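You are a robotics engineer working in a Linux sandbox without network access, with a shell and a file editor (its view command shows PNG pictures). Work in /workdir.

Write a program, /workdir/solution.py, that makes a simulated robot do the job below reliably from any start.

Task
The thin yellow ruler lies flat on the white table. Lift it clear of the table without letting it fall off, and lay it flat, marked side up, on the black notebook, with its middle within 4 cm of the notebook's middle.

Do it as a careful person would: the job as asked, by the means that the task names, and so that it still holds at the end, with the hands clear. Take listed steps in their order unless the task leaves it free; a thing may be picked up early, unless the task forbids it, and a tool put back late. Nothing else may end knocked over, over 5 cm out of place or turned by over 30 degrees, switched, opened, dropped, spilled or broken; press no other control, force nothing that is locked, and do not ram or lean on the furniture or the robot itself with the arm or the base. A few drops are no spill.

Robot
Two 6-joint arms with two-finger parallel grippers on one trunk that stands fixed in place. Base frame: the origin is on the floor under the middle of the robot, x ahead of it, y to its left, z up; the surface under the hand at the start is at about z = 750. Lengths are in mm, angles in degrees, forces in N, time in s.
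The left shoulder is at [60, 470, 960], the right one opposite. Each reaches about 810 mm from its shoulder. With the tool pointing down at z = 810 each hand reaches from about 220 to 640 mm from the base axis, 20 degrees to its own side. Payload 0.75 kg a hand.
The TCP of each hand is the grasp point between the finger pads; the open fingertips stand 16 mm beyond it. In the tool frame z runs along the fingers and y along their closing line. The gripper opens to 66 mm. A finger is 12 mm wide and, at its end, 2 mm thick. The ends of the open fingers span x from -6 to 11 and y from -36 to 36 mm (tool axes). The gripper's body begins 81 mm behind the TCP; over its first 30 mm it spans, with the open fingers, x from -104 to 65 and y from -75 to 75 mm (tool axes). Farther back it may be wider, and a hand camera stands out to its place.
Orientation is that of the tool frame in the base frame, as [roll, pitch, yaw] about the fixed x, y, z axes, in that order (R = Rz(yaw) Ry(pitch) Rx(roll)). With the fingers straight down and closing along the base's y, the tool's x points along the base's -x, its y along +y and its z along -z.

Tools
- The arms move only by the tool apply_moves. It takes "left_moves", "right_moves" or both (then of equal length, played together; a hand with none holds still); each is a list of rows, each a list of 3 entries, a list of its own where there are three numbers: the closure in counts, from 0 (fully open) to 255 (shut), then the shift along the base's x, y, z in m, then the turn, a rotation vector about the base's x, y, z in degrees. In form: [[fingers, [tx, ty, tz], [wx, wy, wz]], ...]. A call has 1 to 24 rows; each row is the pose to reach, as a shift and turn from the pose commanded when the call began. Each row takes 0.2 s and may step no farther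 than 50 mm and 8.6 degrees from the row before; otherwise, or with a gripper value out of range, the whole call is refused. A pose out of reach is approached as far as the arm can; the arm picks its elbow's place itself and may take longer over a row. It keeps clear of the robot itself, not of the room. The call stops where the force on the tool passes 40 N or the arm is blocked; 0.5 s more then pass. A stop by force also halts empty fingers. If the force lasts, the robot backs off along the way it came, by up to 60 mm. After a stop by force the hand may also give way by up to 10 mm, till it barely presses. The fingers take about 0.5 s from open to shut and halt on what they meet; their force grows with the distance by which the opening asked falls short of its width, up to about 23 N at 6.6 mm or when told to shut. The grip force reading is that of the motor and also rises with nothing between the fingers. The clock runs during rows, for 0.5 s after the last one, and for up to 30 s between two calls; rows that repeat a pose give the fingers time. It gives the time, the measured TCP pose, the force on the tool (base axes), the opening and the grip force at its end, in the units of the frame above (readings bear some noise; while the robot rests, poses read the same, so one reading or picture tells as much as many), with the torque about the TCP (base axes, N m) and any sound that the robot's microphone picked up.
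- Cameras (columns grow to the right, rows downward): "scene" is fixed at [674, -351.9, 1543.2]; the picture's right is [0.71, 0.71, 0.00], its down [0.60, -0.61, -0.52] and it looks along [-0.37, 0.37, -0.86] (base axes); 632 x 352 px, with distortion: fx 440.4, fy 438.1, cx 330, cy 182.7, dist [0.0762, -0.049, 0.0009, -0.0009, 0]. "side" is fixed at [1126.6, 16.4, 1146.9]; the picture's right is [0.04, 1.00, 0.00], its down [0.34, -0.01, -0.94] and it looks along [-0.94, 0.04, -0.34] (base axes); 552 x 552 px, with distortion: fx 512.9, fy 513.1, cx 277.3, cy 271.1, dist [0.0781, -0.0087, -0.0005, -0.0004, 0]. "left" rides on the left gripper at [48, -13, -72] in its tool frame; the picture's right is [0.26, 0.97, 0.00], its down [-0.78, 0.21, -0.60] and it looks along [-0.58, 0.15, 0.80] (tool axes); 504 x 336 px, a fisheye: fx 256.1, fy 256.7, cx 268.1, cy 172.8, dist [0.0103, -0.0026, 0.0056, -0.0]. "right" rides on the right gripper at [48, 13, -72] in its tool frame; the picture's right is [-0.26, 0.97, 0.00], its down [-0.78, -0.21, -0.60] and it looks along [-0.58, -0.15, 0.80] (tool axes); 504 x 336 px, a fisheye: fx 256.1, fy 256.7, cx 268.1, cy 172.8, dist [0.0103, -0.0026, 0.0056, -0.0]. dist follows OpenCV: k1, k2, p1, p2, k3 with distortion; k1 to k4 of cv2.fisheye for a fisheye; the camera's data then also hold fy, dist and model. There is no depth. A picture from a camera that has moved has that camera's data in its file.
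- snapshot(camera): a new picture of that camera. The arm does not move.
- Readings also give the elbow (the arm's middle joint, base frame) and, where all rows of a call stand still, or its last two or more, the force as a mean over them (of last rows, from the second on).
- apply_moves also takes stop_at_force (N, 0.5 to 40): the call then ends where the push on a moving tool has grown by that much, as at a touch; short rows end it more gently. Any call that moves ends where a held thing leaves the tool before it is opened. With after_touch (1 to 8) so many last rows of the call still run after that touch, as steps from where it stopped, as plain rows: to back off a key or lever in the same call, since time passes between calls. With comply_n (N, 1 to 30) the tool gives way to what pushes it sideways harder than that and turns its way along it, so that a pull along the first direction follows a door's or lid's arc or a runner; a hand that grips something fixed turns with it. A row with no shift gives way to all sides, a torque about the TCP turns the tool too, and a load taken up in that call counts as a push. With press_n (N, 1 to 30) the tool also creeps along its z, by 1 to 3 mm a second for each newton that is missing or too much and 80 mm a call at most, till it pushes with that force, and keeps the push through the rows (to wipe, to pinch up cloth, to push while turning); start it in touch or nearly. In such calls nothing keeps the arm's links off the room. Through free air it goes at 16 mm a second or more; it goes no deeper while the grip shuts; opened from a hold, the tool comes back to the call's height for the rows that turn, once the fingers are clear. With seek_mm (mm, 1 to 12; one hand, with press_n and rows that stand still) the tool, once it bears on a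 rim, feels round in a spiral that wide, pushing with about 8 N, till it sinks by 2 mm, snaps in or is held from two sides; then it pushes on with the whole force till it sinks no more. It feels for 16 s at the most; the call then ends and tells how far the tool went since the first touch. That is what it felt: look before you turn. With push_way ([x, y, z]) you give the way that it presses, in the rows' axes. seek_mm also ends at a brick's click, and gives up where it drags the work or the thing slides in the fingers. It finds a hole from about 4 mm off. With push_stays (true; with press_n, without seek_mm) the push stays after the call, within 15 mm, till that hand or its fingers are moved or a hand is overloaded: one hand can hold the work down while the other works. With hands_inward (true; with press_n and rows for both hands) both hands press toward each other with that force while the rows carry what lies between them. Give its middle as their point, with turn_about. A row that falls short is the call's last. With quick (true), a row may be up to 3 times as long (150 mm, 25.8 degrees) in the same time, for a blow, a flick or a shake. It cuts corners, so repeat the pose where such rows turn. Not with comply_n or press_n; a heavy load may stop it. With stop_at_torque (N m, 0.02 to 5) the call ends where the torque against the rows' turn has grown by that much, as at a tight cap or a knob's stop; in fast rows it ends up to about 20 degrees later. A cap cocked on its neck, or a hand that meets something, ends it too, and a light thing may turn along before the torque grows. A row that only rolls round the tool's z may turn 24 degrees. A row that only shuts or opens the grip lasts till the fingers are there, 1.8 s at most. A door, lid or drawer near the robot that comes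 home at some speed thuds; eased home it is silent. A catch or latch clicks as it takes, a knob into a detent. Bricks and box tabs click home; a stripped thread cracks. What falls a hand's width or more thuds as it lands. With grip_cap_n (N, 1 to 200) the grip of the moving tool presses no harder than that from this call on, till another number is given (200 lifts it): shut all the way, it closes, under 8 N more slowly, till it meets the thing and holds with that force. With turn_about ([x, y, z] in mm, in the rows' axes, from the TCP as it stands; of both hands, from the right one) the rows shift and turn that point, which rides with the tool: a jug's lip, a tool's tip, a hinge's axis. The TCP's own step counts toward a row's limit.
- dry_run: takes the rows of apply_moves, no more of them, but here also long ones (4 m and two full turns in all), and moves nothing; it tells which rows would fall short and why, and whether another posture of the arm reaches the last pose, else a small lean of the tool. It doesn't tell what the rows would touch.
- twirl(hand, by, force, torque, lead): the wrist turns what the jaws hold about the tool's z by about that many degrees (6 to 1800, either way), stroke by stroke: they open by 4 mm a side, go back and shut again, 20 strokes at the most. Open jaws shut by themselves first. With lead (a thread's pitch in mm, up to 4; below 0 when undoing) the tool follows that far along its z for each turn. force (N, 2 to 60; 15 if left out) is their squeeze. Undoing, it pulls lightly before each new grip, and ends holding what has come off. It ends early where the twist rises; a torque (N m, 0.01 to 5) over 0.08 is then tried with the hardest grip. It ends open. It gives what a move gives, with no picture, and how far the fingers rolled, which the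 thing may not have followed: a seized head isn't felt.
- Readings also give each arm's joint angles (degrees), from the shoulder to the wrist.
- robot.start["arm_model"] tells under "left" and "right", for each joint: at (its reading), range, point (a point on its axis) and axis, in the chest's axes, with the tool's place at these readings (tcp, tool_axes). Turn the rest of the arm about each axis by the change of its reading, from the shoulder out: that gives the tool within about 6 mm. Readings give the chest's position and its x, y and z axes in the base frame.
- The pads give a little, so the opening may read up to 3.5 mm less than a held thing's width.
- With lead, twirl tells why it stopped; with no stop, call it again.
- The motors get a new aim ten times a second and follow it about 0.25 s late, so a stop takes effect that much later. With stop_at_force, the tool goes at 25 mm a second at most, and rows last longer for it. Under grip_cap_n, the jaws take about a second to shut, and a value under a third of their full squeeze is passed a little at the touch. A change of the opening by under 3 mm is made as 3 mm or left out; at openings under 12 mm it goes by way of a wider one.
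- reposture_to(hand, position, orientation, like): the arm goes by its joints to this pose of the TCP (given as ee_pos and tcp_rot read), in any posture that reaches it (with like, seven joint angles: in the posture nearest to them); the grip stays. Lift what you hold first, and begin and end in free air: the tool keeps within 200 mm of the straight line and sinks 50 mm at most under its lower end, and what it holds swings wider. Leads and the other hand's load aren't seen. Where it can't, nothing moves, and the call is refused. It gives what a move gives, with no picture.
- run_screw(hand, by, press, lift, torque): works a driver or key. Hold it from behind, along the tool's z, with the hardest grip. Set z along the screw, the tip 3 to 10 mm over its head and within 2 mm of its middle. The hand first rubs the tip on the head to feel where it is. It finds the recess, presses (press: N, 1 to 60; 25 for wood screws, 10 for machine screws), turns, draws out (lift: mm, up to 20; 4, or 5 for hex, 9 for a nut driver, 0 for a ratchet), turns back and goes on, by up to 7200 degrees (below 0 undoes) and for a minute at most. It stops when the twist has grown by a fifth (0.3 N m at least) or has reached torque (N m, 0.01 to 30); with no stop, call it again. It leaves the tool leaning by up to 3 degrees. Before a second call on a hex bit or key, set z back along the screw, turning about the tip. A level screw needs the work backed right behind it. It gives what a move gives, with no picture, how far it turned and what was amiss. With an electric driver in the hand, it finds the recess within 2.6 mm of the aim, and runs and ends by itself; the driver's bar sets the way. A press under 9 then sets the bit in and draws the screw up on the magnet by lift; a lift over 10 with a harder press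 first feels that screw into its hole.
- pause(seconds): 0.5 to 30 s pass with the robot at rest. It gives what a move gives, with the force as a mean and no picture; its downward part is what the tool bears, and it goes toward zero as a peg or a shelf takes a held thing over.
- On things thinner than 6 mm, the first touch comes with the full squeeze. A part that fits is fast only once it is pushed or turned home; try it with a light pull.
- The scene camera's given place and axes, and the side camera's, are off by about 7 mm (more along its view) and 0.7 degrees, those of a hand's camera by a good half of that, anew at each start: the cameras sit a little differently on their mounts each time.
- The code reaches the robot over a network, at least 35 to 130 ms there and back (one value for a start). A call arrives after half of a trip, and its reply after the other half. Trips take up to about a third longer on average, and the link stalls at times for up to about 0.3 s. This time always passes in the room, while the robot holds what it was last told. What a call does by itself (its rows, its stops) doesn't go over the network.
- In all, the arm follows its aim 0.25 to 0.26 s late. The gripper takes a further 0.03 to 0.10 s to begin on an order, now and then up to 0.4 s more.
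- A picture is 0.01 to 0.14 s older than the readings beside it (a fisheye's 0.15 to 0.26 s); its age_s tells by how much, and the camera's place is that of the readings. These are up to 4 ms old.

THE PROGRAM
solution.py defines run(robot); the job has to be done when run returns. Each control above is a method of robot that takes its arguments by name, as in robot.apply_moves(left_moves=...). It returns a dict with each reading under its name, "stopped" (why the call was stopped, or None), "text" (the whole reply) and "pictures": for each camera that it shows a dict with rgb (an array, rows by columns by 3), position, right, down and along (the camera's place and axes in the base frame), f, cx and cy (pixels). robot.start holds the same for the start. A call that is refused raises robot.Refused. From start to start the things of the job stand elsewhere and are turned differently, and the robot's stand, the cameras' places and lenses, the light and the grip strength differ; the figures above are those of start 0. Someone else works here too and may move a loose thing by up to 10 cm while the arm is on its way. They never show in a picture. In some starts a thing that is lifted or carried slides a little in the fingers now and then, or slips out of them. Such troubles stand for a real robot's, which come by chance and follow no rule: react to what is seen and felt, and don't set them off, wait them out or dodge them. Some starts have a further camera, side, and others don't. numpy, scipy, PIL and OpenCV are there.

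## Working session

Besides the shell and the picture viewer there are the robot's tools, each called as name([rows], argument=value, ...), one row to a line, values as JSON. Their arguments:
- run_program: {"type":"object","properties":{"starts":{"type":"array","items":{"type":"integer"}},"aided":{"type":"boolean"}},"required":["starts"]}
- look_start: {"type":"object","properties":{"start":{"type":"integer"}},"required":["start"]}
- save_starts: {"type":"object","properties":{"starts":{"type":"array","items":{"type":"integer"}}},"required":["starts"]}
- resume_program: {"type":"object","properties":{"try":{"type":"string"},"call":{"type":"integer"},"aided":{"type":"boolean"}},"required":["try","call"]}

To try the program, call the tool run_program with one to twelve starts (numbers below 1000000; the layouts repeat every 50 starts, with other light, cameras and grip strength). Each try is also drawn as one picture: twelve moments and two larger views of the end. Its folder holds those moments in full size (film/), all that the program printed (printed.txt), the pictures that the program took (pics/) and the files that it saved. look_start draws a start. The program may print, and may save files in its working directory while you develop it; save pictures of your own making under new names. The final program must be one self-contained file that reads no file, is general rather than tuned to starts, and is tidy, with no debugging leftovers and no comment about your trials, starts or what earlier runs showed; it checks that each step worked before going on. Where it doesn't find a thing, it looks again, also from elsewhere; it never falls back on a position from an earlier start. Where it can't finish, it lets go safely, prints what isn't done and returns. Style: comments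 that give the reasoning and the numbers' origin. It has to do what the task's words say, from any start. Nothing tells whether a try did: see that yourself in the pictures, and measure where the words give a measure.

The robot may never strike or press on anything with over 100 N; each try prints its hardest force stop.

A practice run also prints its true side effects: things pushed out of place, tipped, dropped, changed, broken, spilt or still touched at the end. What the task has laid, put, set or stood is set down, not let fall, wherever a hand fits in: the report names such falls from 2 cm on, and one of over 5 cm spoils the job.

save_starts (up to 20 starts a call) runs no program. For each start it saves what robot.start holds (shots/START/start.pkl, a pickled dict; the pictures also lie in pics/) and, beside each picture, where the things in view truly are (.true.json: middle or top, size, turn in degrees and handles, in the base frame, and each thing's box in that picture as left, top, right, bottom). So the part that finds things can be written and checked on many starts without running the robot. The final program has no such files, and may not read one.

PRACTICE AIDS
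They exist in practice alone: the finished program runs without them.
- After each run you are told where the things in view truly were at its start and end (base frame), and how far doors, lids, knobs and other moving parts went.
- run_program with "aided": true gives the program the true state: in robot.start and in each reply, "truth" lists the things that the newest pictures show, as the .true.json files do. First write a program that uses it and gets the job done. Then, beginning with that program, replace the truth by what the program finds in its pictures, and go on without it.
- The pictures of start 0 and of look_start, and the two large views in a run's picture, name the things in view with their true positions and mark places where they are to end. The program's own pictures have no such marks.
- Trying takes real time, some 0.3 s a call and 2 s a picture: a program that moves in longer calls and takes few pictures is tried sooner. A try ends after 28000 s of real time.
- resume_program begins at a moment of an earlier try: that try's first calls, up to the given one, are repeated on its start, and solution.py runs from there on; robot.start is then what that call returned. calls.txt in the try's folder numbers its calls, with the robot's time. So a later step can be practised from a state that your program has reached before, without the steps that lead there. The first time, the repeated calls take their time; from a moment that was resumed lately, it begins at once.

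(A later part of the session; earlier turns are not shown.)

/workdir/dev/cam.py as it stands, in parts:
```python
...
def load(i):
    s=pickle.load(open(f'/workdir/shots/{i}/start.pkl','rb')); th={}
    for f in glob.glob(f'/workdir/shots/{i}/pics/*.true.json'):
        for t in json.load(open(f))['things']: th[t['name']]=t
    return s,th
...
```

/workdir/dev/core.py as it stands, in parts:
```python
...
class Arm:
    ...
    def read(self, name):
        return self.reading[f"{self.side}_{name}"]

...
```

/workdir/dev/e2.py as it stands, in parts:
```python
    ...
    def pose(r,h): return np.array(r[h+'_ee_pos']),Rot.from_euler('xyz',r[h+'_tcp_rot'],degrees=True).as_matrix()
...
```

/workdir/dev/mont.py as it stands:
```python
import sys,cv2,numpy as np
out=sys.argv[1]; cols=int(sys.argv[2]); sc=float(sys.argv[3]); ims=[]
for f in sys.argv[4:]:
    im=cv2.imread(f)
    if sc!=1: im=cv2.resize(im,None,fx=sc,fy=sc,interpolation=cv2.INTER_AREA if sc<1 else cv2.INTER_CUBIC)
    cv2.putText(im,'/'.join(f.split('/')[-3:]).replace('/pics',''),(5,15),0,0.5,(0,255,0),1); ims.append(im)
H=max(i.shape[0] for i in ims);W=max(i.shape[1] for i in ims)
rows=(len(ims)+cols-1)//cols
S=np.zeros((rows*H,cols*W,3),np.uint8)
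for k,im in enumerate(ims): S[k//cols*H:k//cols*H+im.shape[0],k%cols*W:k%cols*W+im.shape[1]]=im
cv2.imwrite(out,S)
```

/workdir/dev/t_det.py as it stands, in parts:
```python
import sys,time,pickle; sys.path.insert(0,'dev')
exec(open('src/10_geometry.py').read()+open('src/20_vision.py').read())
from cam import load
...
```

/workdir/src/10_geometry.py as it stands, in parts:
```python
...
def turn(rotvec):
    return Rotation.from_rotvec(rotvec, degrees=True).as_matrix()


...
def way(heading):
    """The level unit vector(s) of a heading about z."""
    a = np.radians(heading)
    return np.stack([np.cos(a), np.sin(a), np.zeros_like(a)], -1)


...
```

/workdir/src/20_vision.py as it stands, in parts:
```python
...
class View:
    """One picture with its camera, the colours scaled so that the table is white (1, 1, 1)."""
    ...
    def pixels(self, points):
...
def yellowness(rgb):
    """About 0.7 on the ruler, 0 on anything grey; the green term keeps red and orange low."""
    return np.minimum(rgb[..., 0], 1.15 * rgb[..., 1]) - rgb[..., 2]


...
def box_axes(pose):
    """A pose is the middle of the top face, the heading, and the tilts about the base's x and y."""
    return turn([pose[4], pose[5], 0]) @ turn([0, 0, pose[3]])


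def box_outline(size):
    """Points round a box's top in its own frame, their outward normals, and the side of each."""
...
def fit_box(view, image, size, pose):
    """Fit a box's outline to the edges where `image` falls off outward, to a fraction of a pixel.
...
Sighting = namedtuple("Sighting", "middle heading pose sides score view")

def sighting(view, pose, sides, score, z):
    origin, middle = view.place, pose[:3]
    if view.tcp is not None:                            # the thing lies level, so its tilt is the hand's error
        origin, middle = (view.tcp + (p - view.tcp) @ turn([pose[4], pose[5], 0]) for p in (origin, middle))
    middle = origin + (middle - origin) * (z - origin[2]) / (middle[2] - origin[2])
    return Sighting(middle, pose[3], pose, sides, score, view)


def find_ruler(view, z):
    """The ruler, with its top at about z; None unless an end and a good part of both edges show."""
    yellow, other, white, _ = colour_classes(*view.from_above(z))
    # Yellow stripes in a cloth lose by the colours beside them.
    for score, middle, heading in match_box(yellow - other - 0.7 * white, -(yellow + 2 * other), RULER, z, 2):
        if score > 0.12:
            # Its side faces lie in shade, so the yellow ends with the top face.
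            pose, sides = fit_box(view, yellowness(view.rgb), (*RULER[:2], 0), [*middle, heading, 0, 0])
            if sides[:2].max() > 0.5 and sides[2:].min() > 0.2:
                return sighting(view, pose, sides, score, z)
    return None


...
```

View /workdir/view/a.png

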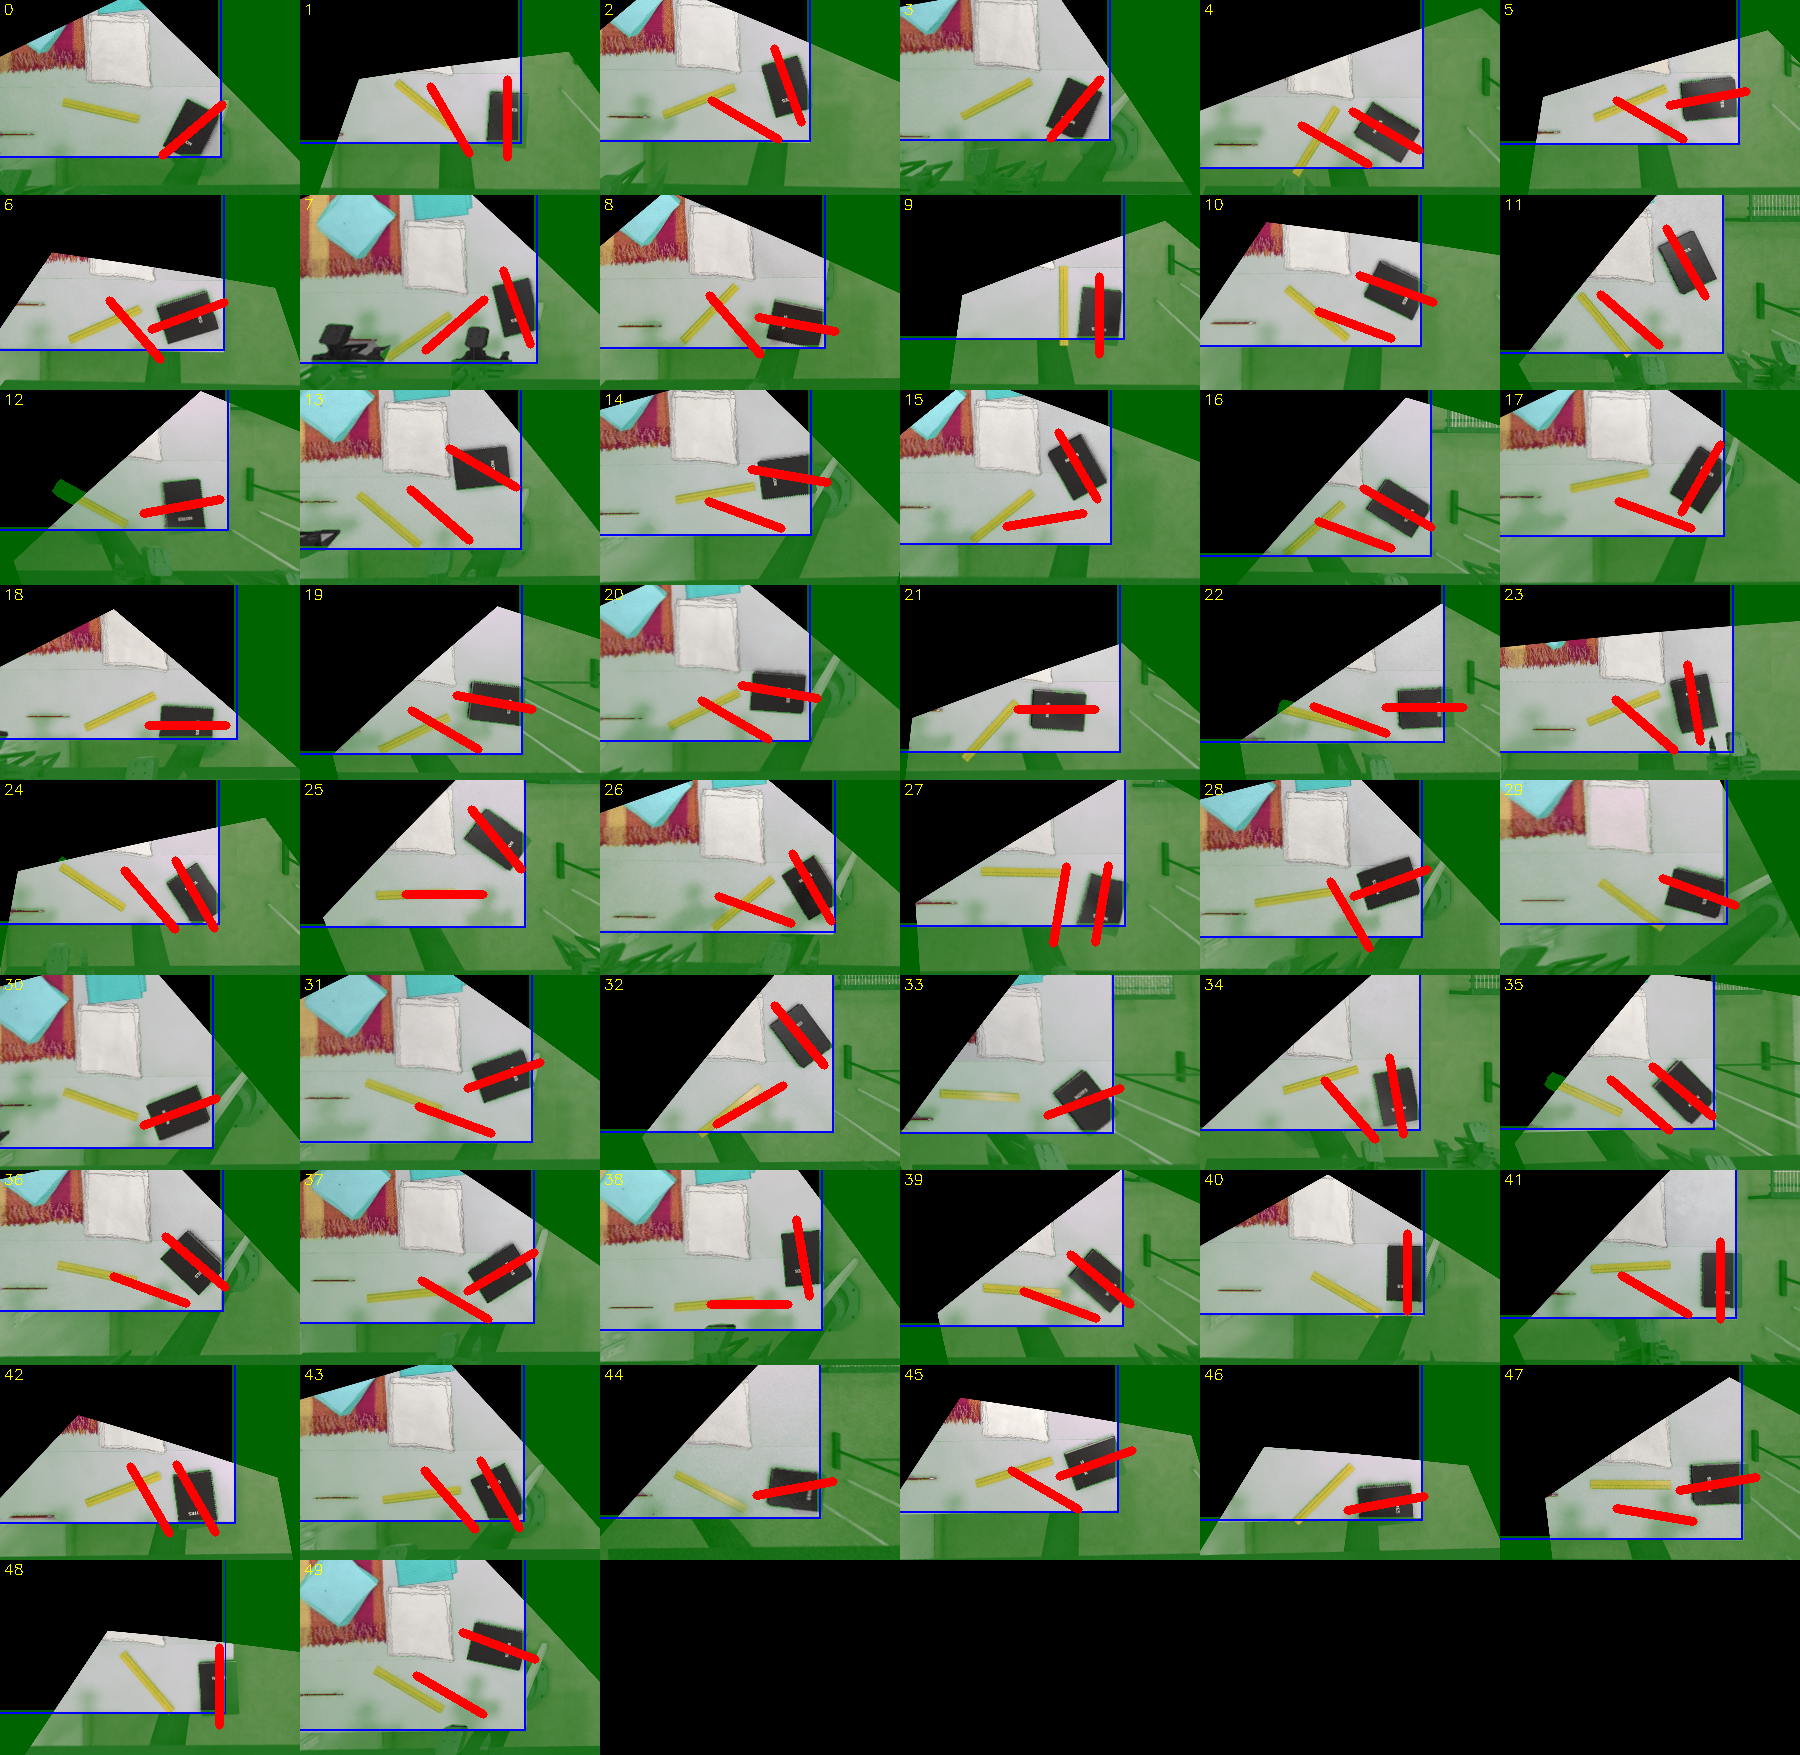

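```bash
cd /workdir; python3 - <<'E'
s=open('src/20_vision.py').read()
old=s[s.index('def sighting('):s.index('def find_ruler(')]
new='''def sighting(view, pose, sides, score, z):
    if view.tcp is None:                                # from afar, the known height beats the fitted one
        middle = view.place + (pose[:3] - view.place) * (z - view.place[2]) / (pose[2] - view.place[2])
    else:                                               # the thing lies level, so its tilt is the hand's error
        middle = view.tcp + (pose[:3] - view.tcp) @ turn([pose[4], pose[5], 0])
    return Sighting(middle, pose[3], pose, sides, score, view)


'''
s=s.replace(old,new); open('src/20_vision.py','w').write(s)
E
cat > dev/pic.py <<'E'
import json,numpy as np
from PIL import Image
def loadpic(f):
    p=json.load(open(f[:-4]+'.json')); p['rgb']=np.array(Image.open(f).convert('RGB')); tcp=None
    if f.endswith(('left.png','right.png')):
        s=-1 if f.endswith('left.png') else 1
        M=np.array([[-.26*s,.97,0],[-.78,-.21*s,-.6],[-.58,-.15*s,.8]]).T
        A=np.column_stack([p['right'],p['down'],p['along']])@np.linalg.inv(M); tcp=np.array(p['position'])-A@[48,13*s,-72]
    return p,tcp
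E
cat > dev/t_close.py <<'E'
import sys,glob,time; sys.path.insert(0,'dev')
exec(open('src/10_geometry.py').read()+open('src/20_vision.py').read())
from pic import loadpic
np.set_printoptions(precision=1,suppress=True,linewidth=200)
for f in sys.argv[1:]:
    p,tcp=loadpic(f); v=View(p,tcp); r=find_ruler(v,752.6)
    print(f[5:],tcp, None if r is None else f'{r.middle} {r.pose[3:]} {(r.sides*100).astype(int)} {r.score:.2f}')
E
python3 dev/t_close.py $(ls runs/006_start5/pics/*left.png | sed -n 2,30p); python3 dev/t_det.py left,right 0 20
```

```text
006_start5/pics/002_left.png [489.4 133.5 832.5] [494.8 117.3 745. ] [108.8  -0.6  -0.1] [  0 100  72  76] 0.54
006_start5/pics/005_left.png [449.3 246.9 787.5] [490.7 123.8 747.5] [108.9  -3.4   7.8] [100  20 100 100] 0.88
006_start5/pics/007_left.png [402.4 361.9 777.8] [480.4 117.7 747.5] [108.9  -0.3  -0.1] [100   0  88  81] 0.43
006_start5/pics/009_left.png [407.1 361.5 768.5] [481.3 117.8 747. ] [109.   -0.3   0.2] [100   0  88  83] 0.33
006_start5/pics/013_left.png [392.6 350.2 817.4] None
006_start5/pics/018_left.png [390.5 356.1 803.3] None
006_start5/pics/025_left.png [408.3 355.5 838.2] [482.2 116.4 739.7] [108.9  -1.7  -0.4] [100 100 100 100] 0.94
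006_start5/pics/028_left.png [473.4 176.8 836. ] [493.6 114.8 745.7] [108.9  -0.6   0.4] [  0 100  87  91] 0.68
006_start5/pics/030_left.png [414.7 329.  793.7] [481.  118.9 746.3] [109.   -0.1  -0.5] [100   0  85  78] 0.71
006_start5/pics/032_left.png [445.7 225.4 772.3] [487.5 121.1 746.6] [109.   -1.    0.6] [100   0 100  93] 0.82
006_start5/pics/035_left.png [446.4 224.1 766.3] None
006_start5/pics/038_left.png [446.1 222.1 817.4] [485.6 119.4 796.4] [111.8  -1.   -1.7] [100   0  88  85] 0.66
006_start5/pics/043_left.png [442.8 217.3 803.3] [480.9 114.  782.5] [111.1  -1.4  -1.1] [100   0  91  86] 0.79
006_start5/pics/049_left.png [437.3 213.6 838.2] [491.3 119.4 751.5] [110.9  -3.6   7.2] [100  70 100 100] 0.83
006_start5/pics/051_left.png [444.2 218.2 839.2] [493.2 120.4 750. ] [110.9  -3.8   7.9] [100  79 100 100] 0.79
006_start5/pics/054_left.png [468.  211.4 799.5] [482.5 108.8 746.8] [111.   -1.1  -0.9] [  0 100  97 100] 0.87
006_start5/pics/056_left.png [446.9 199.9 769.9] [484.6 108.1 747.2] [111.   -0.7  -0.2] [  0 100  97 100] 0.84
006_start5/pics/059_left.png [452.5 194.9 767.5] [485.3 107.3 747. ] [111.   -0.6  -0.2] [  0 100  96  98] 0.79
006_start5/pics/063_left.png [449.6 188.6 802.1] [485.8 104.2 782.2] [113.8  -0.7  -1. ] [  0 100  92  97] 0.77
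006_start5/pics/068_left.png [445.8 186.4 803.7] [481.5 101.4 783.8] [113.5  -0.8  -0.7] [  0 100  92  95] 0.76
006_start5/pics/075_left.png [452.  192.3 834.2] [481.8 102.  747. ] [113.2  -0.1  -0.2] [  0 100  95  97] 0.71
006_start5/pics/078_left.png [482.6 120.4 843.6] [487.2 105.5 749.7] [113.6   0.4  -0.5] [  0 100  63  67] 0.53
006_start5/pics/080_left.png [491.6  97.9 799.6] [486.7 107.6 750.2] [113.5   0.2  -1. ] [  0 100  58  62] 0.54
006_start5/pics/082_left.png [487.7 105.  776.1] [486.3 108.9 750.2] [113.5  -0.2  -0.8] [  0 100  62  66] 0.61
006_start5/pics/084_left.png [488.3 104.9 768.9] [486.8 108.3 750.1] [113.5  -0.2  -0.8] [  0 100  63  67] 0.62
006_start5/pics/088_left.png [488.5 105.  797.3] [486.  110.1 778.9] [113.2  -0.6   1.2] [  0 100  62  66] 0.73
006_start5/pics/093_left.png [485.1 101.7 801. ] [482.7 106.9 782.5] [113.6  -1.5   1.6] [  0 100  62  66] 0.74
006_start5/pics/099_left.png [490.1 106.4 837.2] [487.2 106.8 750.7] [113.    0.9  -0.8] [  0 100  57  61] 0.46
006_start5/pics/101_left.png [480.6 127.3 842.2] [489.4 104.2 754. ] [113.9   1.2  -1.4] [  0 100  60  65] 0.52
time 28.40753483772278
left ruler missed [4, 19]
  err pct50/90/max [12.07 29.89 48.42] yaw [1.91 3.65 4.65] score min/10/50 [0.46 0.56 0.85]
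   BAD 0 48 1 0.82 [0.17 1.   0.91 1.  ] [ -3.94 -10.86]
left notebook missed [0, 1, 2, 3, 4, 5, 7, 8, 9, 10, 11, 14, 15, 17, 18, 19]
  err pct50/90/max [ 7.36 18.9  23.76] yaw [1.69 3.94 4.72] score min/10/50 [1.21 1.23 1.34]
right ruler missed [0, 2, 3, 4, 5, 6, 11, 14, 17, 18, 19]
  err pct50/90/max [21.97 39.75 76.2 ] yaw [2.29 4.82 5.17] score min/10/50 [0.15 0.34 0.58]
   BAD 9 76 -5 0.56 [0.   0.92 0.56 0.57] [2.26 0.38]
right notebook missed [1, 8, 9, 14]
  err pct50/90/max [15.24 27.63 34.85] yaw [2.75 4.58 7.38] score min/10/50 [1.31 1.43 1.61]
   BAD 4 14 -7 1.56 [0.57 0.84 0.66 1.  ] [2.39 2.43]
```

```bash
cd /workdir; P=runs/006_start5/pics; python3 dev/mont.py view/a.png 3 1 $P/005_left.png $P/049_left.png $P/051_left.png $P/013_left.png $P/018_left.png $P/035_left.png; cat runs/006_start5/printed.txt | cut -c1-200 | head -30
```

```text
lean 0 off 0 heading -68.0
  fit [435.2 249.7 747.5 -71.1  -0.6  -0.5] rollerr -1.7->-3.8 gap 18.1 went 8.9 preload 11.7 tcpz 768.8 F [-3.3, 0.7, 22.4]
  width 43.5 0.0 err [-3.2 -6.4 14.7] [-0.7  0.4  0.4] [490.0, 134.0, 751.0] yaw -68.0 tilt 0 z [750.0, 753.0]
  width 0.0 err [-5.2 -0.5  0.7] [-0.5  0.8  0.1] [490.0, 134.0, 751.0] yaw -68.0 tilt 0 z [750.0, 753.0]
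  put [490.0, 134.0, 751.0] yaw -68.0 tilt 0 z [750.0, 753.0]
lean 0 off 50 heading -68.0
  fit [486.3 123.6 747.7 -71.   -0.7   0.5] rollerr -0.6->-1.1 gap 12.3 went 6.3 preload 13.3 tcpz 766.1 F [-11.4, 7.4, 27.7]
  width 51.3 32.8 err [ 3.4  2.2 15.8] [-0.1 -0.3  0.7] [489.0, 132.0, 803.0] yaw -65.0 tilt 1 z [800.0, 806.0]
  width 32.8 err [-0.3 -2.8  1.7] [-0.7  0.5 -0. ] [484.0, 126.0, 789.0] yaw -66.0 tilt 1 z [786.0, 792.0]
  put [482.0, 129.0, 751.0] yaw -66.0 tilt 0 z [750.0, 753.0]
lean 0 off 100 heading -66.0
  fit [484.8 107.5 748.3 -69.   -0.7  -0.3] rollerr -0.1->-1.6 gap 9.3 went 2.0 preload 6.3 tcpz 767.7 F [3.0, -0.7, 12.9]
  width 33.3 33.1 err [ 3.  -0.9  0.1] [-0.  -0.2  0.2] [483.0, 124.0, 787.0] yaw -63.0 tilt 1 z [785.0, 789.0]
  width 33.1 err [-0.9 -2.8  1.4] [-0.7  0.4  0.1] [479.0, 122.0, 788.0] yaw -63.0 tilt 0 z [786.0, 790.0]
  put [479.0, 125.0, 751.0] yaw -63.0 tilt 0 z [750.0, 753.0]
lean 15 off 0 heading -63.00000000000001
  fit [486.6 109.  750.  -66.5  -0.3  -0.8] rollerr -0.1->-0.3 gap 11.3 went 7.1 preload 13.4 tcpz 769.3 F [-3.1, 4.1, 22.1]
  width 32.8 32.8 err [-0.8  0.8 -6.9] [ 0.5  0.6 -0.1] [478.0, 125.0, 779.0] yaw -64.0 tilt 1 z [776.0, 782.0]
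  width 32.8 err [-4.1 -2.3 -2.9] [-0.2  1.2  0.3] [475.0, 122.0, 783.0] yaw -63.0 tilt 1 z [781.0, 785.0]
  put [480.0, 126.0, 751.0] yaw -64.0 tilt 0 z [750.0, 753.0]
lean 30 off 0 heading -64.0
  fit [488.8 109.5 752.9 -66.5   0.4  -1.9] rollerr 0.1->0.1 gap 11.5 went 9.6 preload 12.0 tcpz 770.3 F [-12.0, 10.2, 19.7]
  width 32.8 32.8 err [-2.8  0.4 -6.1] [0.6 0.7 0.2] [479.0, 126.0, 780.0] yaw -63.0 tilt 1 z [777.0, 783.0]
  width 32.8 err [-3.9 -0.5 -2.3] [-0.2  0.8 -0.1] [478.0, 125.0, 784.0] yaw -64.0 tilt 1 z [782.0, 786.0]
  put [484.0, 124.0, 751.0] yaw -63.0 tilt 0 z [750.0, 753.0]
lean 30 off 50 heading -63.0
  fit [492.8 104.  753.2 -66.    0.4  -1.6] rollerr -0.6->0.4 gap 10.3 went 8.8 preload 11.6 tcpz 769.9 F [-15.6, 11.1, 21.1]
  width 56.8 32.8 err [ 1.7 -3.3 12.5] [-0.5 -0.8 -0.6] [487.0, 121.0, 800.0] yaw -64.0 tilt 1 z [795.0, 804.0]
  width 32.8 err [-4.4 -0.5 -1.7] [-0.1  1.  -0.1] [481.0, 124.0, 784.0] yaw -64.0 tilt 1 z [782.0, 787.0]
  put [487.0, 122.0, 751.0] yaw -64.0 tilt 0 z [750.0, 753.0]
```

View /workdir/view/a.png

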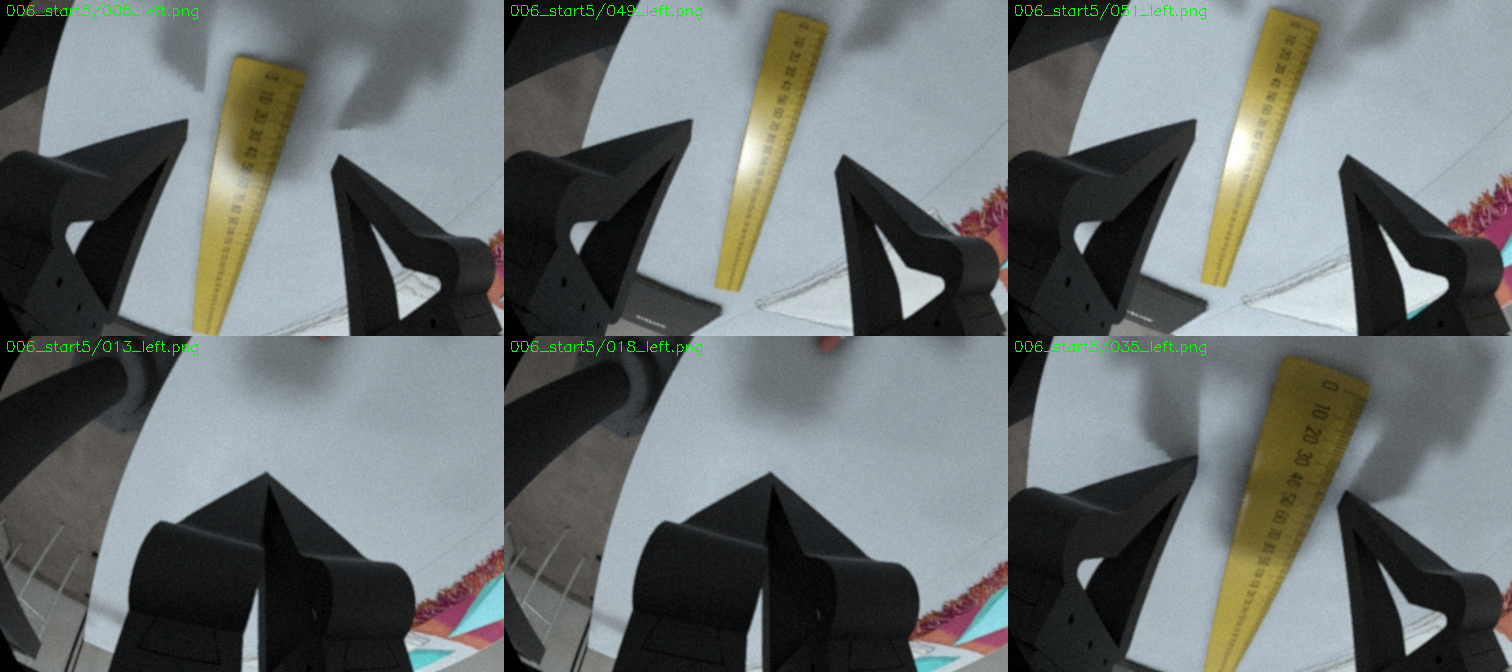

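```bash
cd /workdir; cat > dev/t_w.py <<'E'
import sys,glob,time; sys.path.insert(0,'dev')
exec(open('src/10_geometry.py').read()+open('src/20_vision.py').read())
from pic import loadpic
np.set_printoptions(precision=1,suppress=True,linewidth=200)
ims=[]
for n in ('002','005','025','049','051','075','032','059'):
    f=f'runs/006_start5/pics/{n}_left.png'
    p,tcp=loadpic(f); v=View(p,tcp); r=find_ruler(v,752.6)
    out=n
    for w in (34,33.5,33,32.5,32):
        pose,sides=fit_box(v,yellowness(v.rgb),(312,w,0),[*r.middle[:2],750,r.heading,0,0])
        out+=f' | w{w} z {pose[2]:.1f} roll {pose[4:]@way(pose[3])[:2]:.1f} pitch {pose[4:]@way(pose[3]+90)[:2]:.1f}'
    print(out)
    if n in('005','049','059'):
        loc,nor,sd=box_outline((312,34,0)); uv=v.pixels(r.pose[:3]+loc@box_axes(r.pose).T)
        im=cv2.resize(p['rgb'][:,130:380,::-1],None,fx=3,fy=3,interpolation=cv2.INTER_CUBIC)
        for u in uv: cv2.circle(im,(int((u[0]-130+.5)*3),int((u[1]+.5)*3)),1,(0,0,255),-1)
        ims.append(im)
cv2.imwrite('view/a.png',np.hstack(ims))
E
python3 dev/t_w.py
```

```text
002 | w34 z 745.2 roll 0.1 pitch 0.6 | w33.5 z 747.6 roll 0.1 pitch 0.6 | w33 z 749.9 roll 0.1 pitch 0.6 | w32.5 z 752.1 roll 0.1 pitch 0.7 | w32 z 754.5 roll 0.1 pitch 0.7
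005 | w34 z 749.7 roll 8.4 pitch 0.7 | w33.5 z 750.5 roll 6.1 pitch 0.6 | w33 z 751.6 roll 4.0 pitch 0.5 | w32.5 z 752.7 roll 1.9 pitch 0.3 | w32 z 754.5 roll 2.2 pitch 0.4
025 | w34 z 747.2 roll 0.1 pitch 1.7 | w33.5 z 749.3 roll 0.1 pitch 1.3 | w33 z 751.3 roll 0.1 pitch 0.9 | w32.5 z 753.3 roll 0.0 pitch 0.5 | w32 z 755.2 roll -0.0 pitch 0.2
049 | w34 z 751.3 roll 8.0 pitch 0.7 | w33.5 z 751.0 roll 1.7 pitch 1.1 | w33 z 752.4 roll 0.5 pitch 0.6 | w32.5 z 753.9 roll -0.4 pitch 0.1 | w32 z 755.6 roll -1.0 pitch -0.5
051 | w34 z 750.7 roll 8.7 pitch 0.7 | w33.5 z 750.2 roll 1.7 pitch 1.1 | w33 z 751.6 roll 0.7 pitch 0.6 | w32.5 z 753.1 roll -0.1 pitch 0.0 | w32 z 754.9 roll -0.6 pitch -0.6
075 | w34 z 747.2 roll -0.2 pitch 0.2 | w33.5 z 749.7 roll -0.1 pitch 0.1 | w33 z 751.9 roll -0.1 pitch 0.1 | w32.5 z 754.2 roll -0.1 pitch 0.1 | w32 z 756.5 roll -0.1 pitch 0.2
032 | w34 z 747.9 roll 0.8 pitch 0.7 | w33.5 z 749.3 roll 0.6 pitch 0.7 | w33 z 750.6 roll 0.5 pitch 0.8 | w32.5 z 752.1 roll 0.3 pitch 0.7 | w32 z 753.5 roll 0.2 pitch 0.7
059 | w34 z 748.1 roll 0.0 pitch 0.7 | w33.5 z 749.4 roll 0.0 pitch 0.6 | w33 z 750.7 roll 0.0 pitch 0.7 | w32.5 z 752.0 roll -0.0 pitch 0.7 | w32 z 753.2 roll -0.0 pitch 0.7
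```

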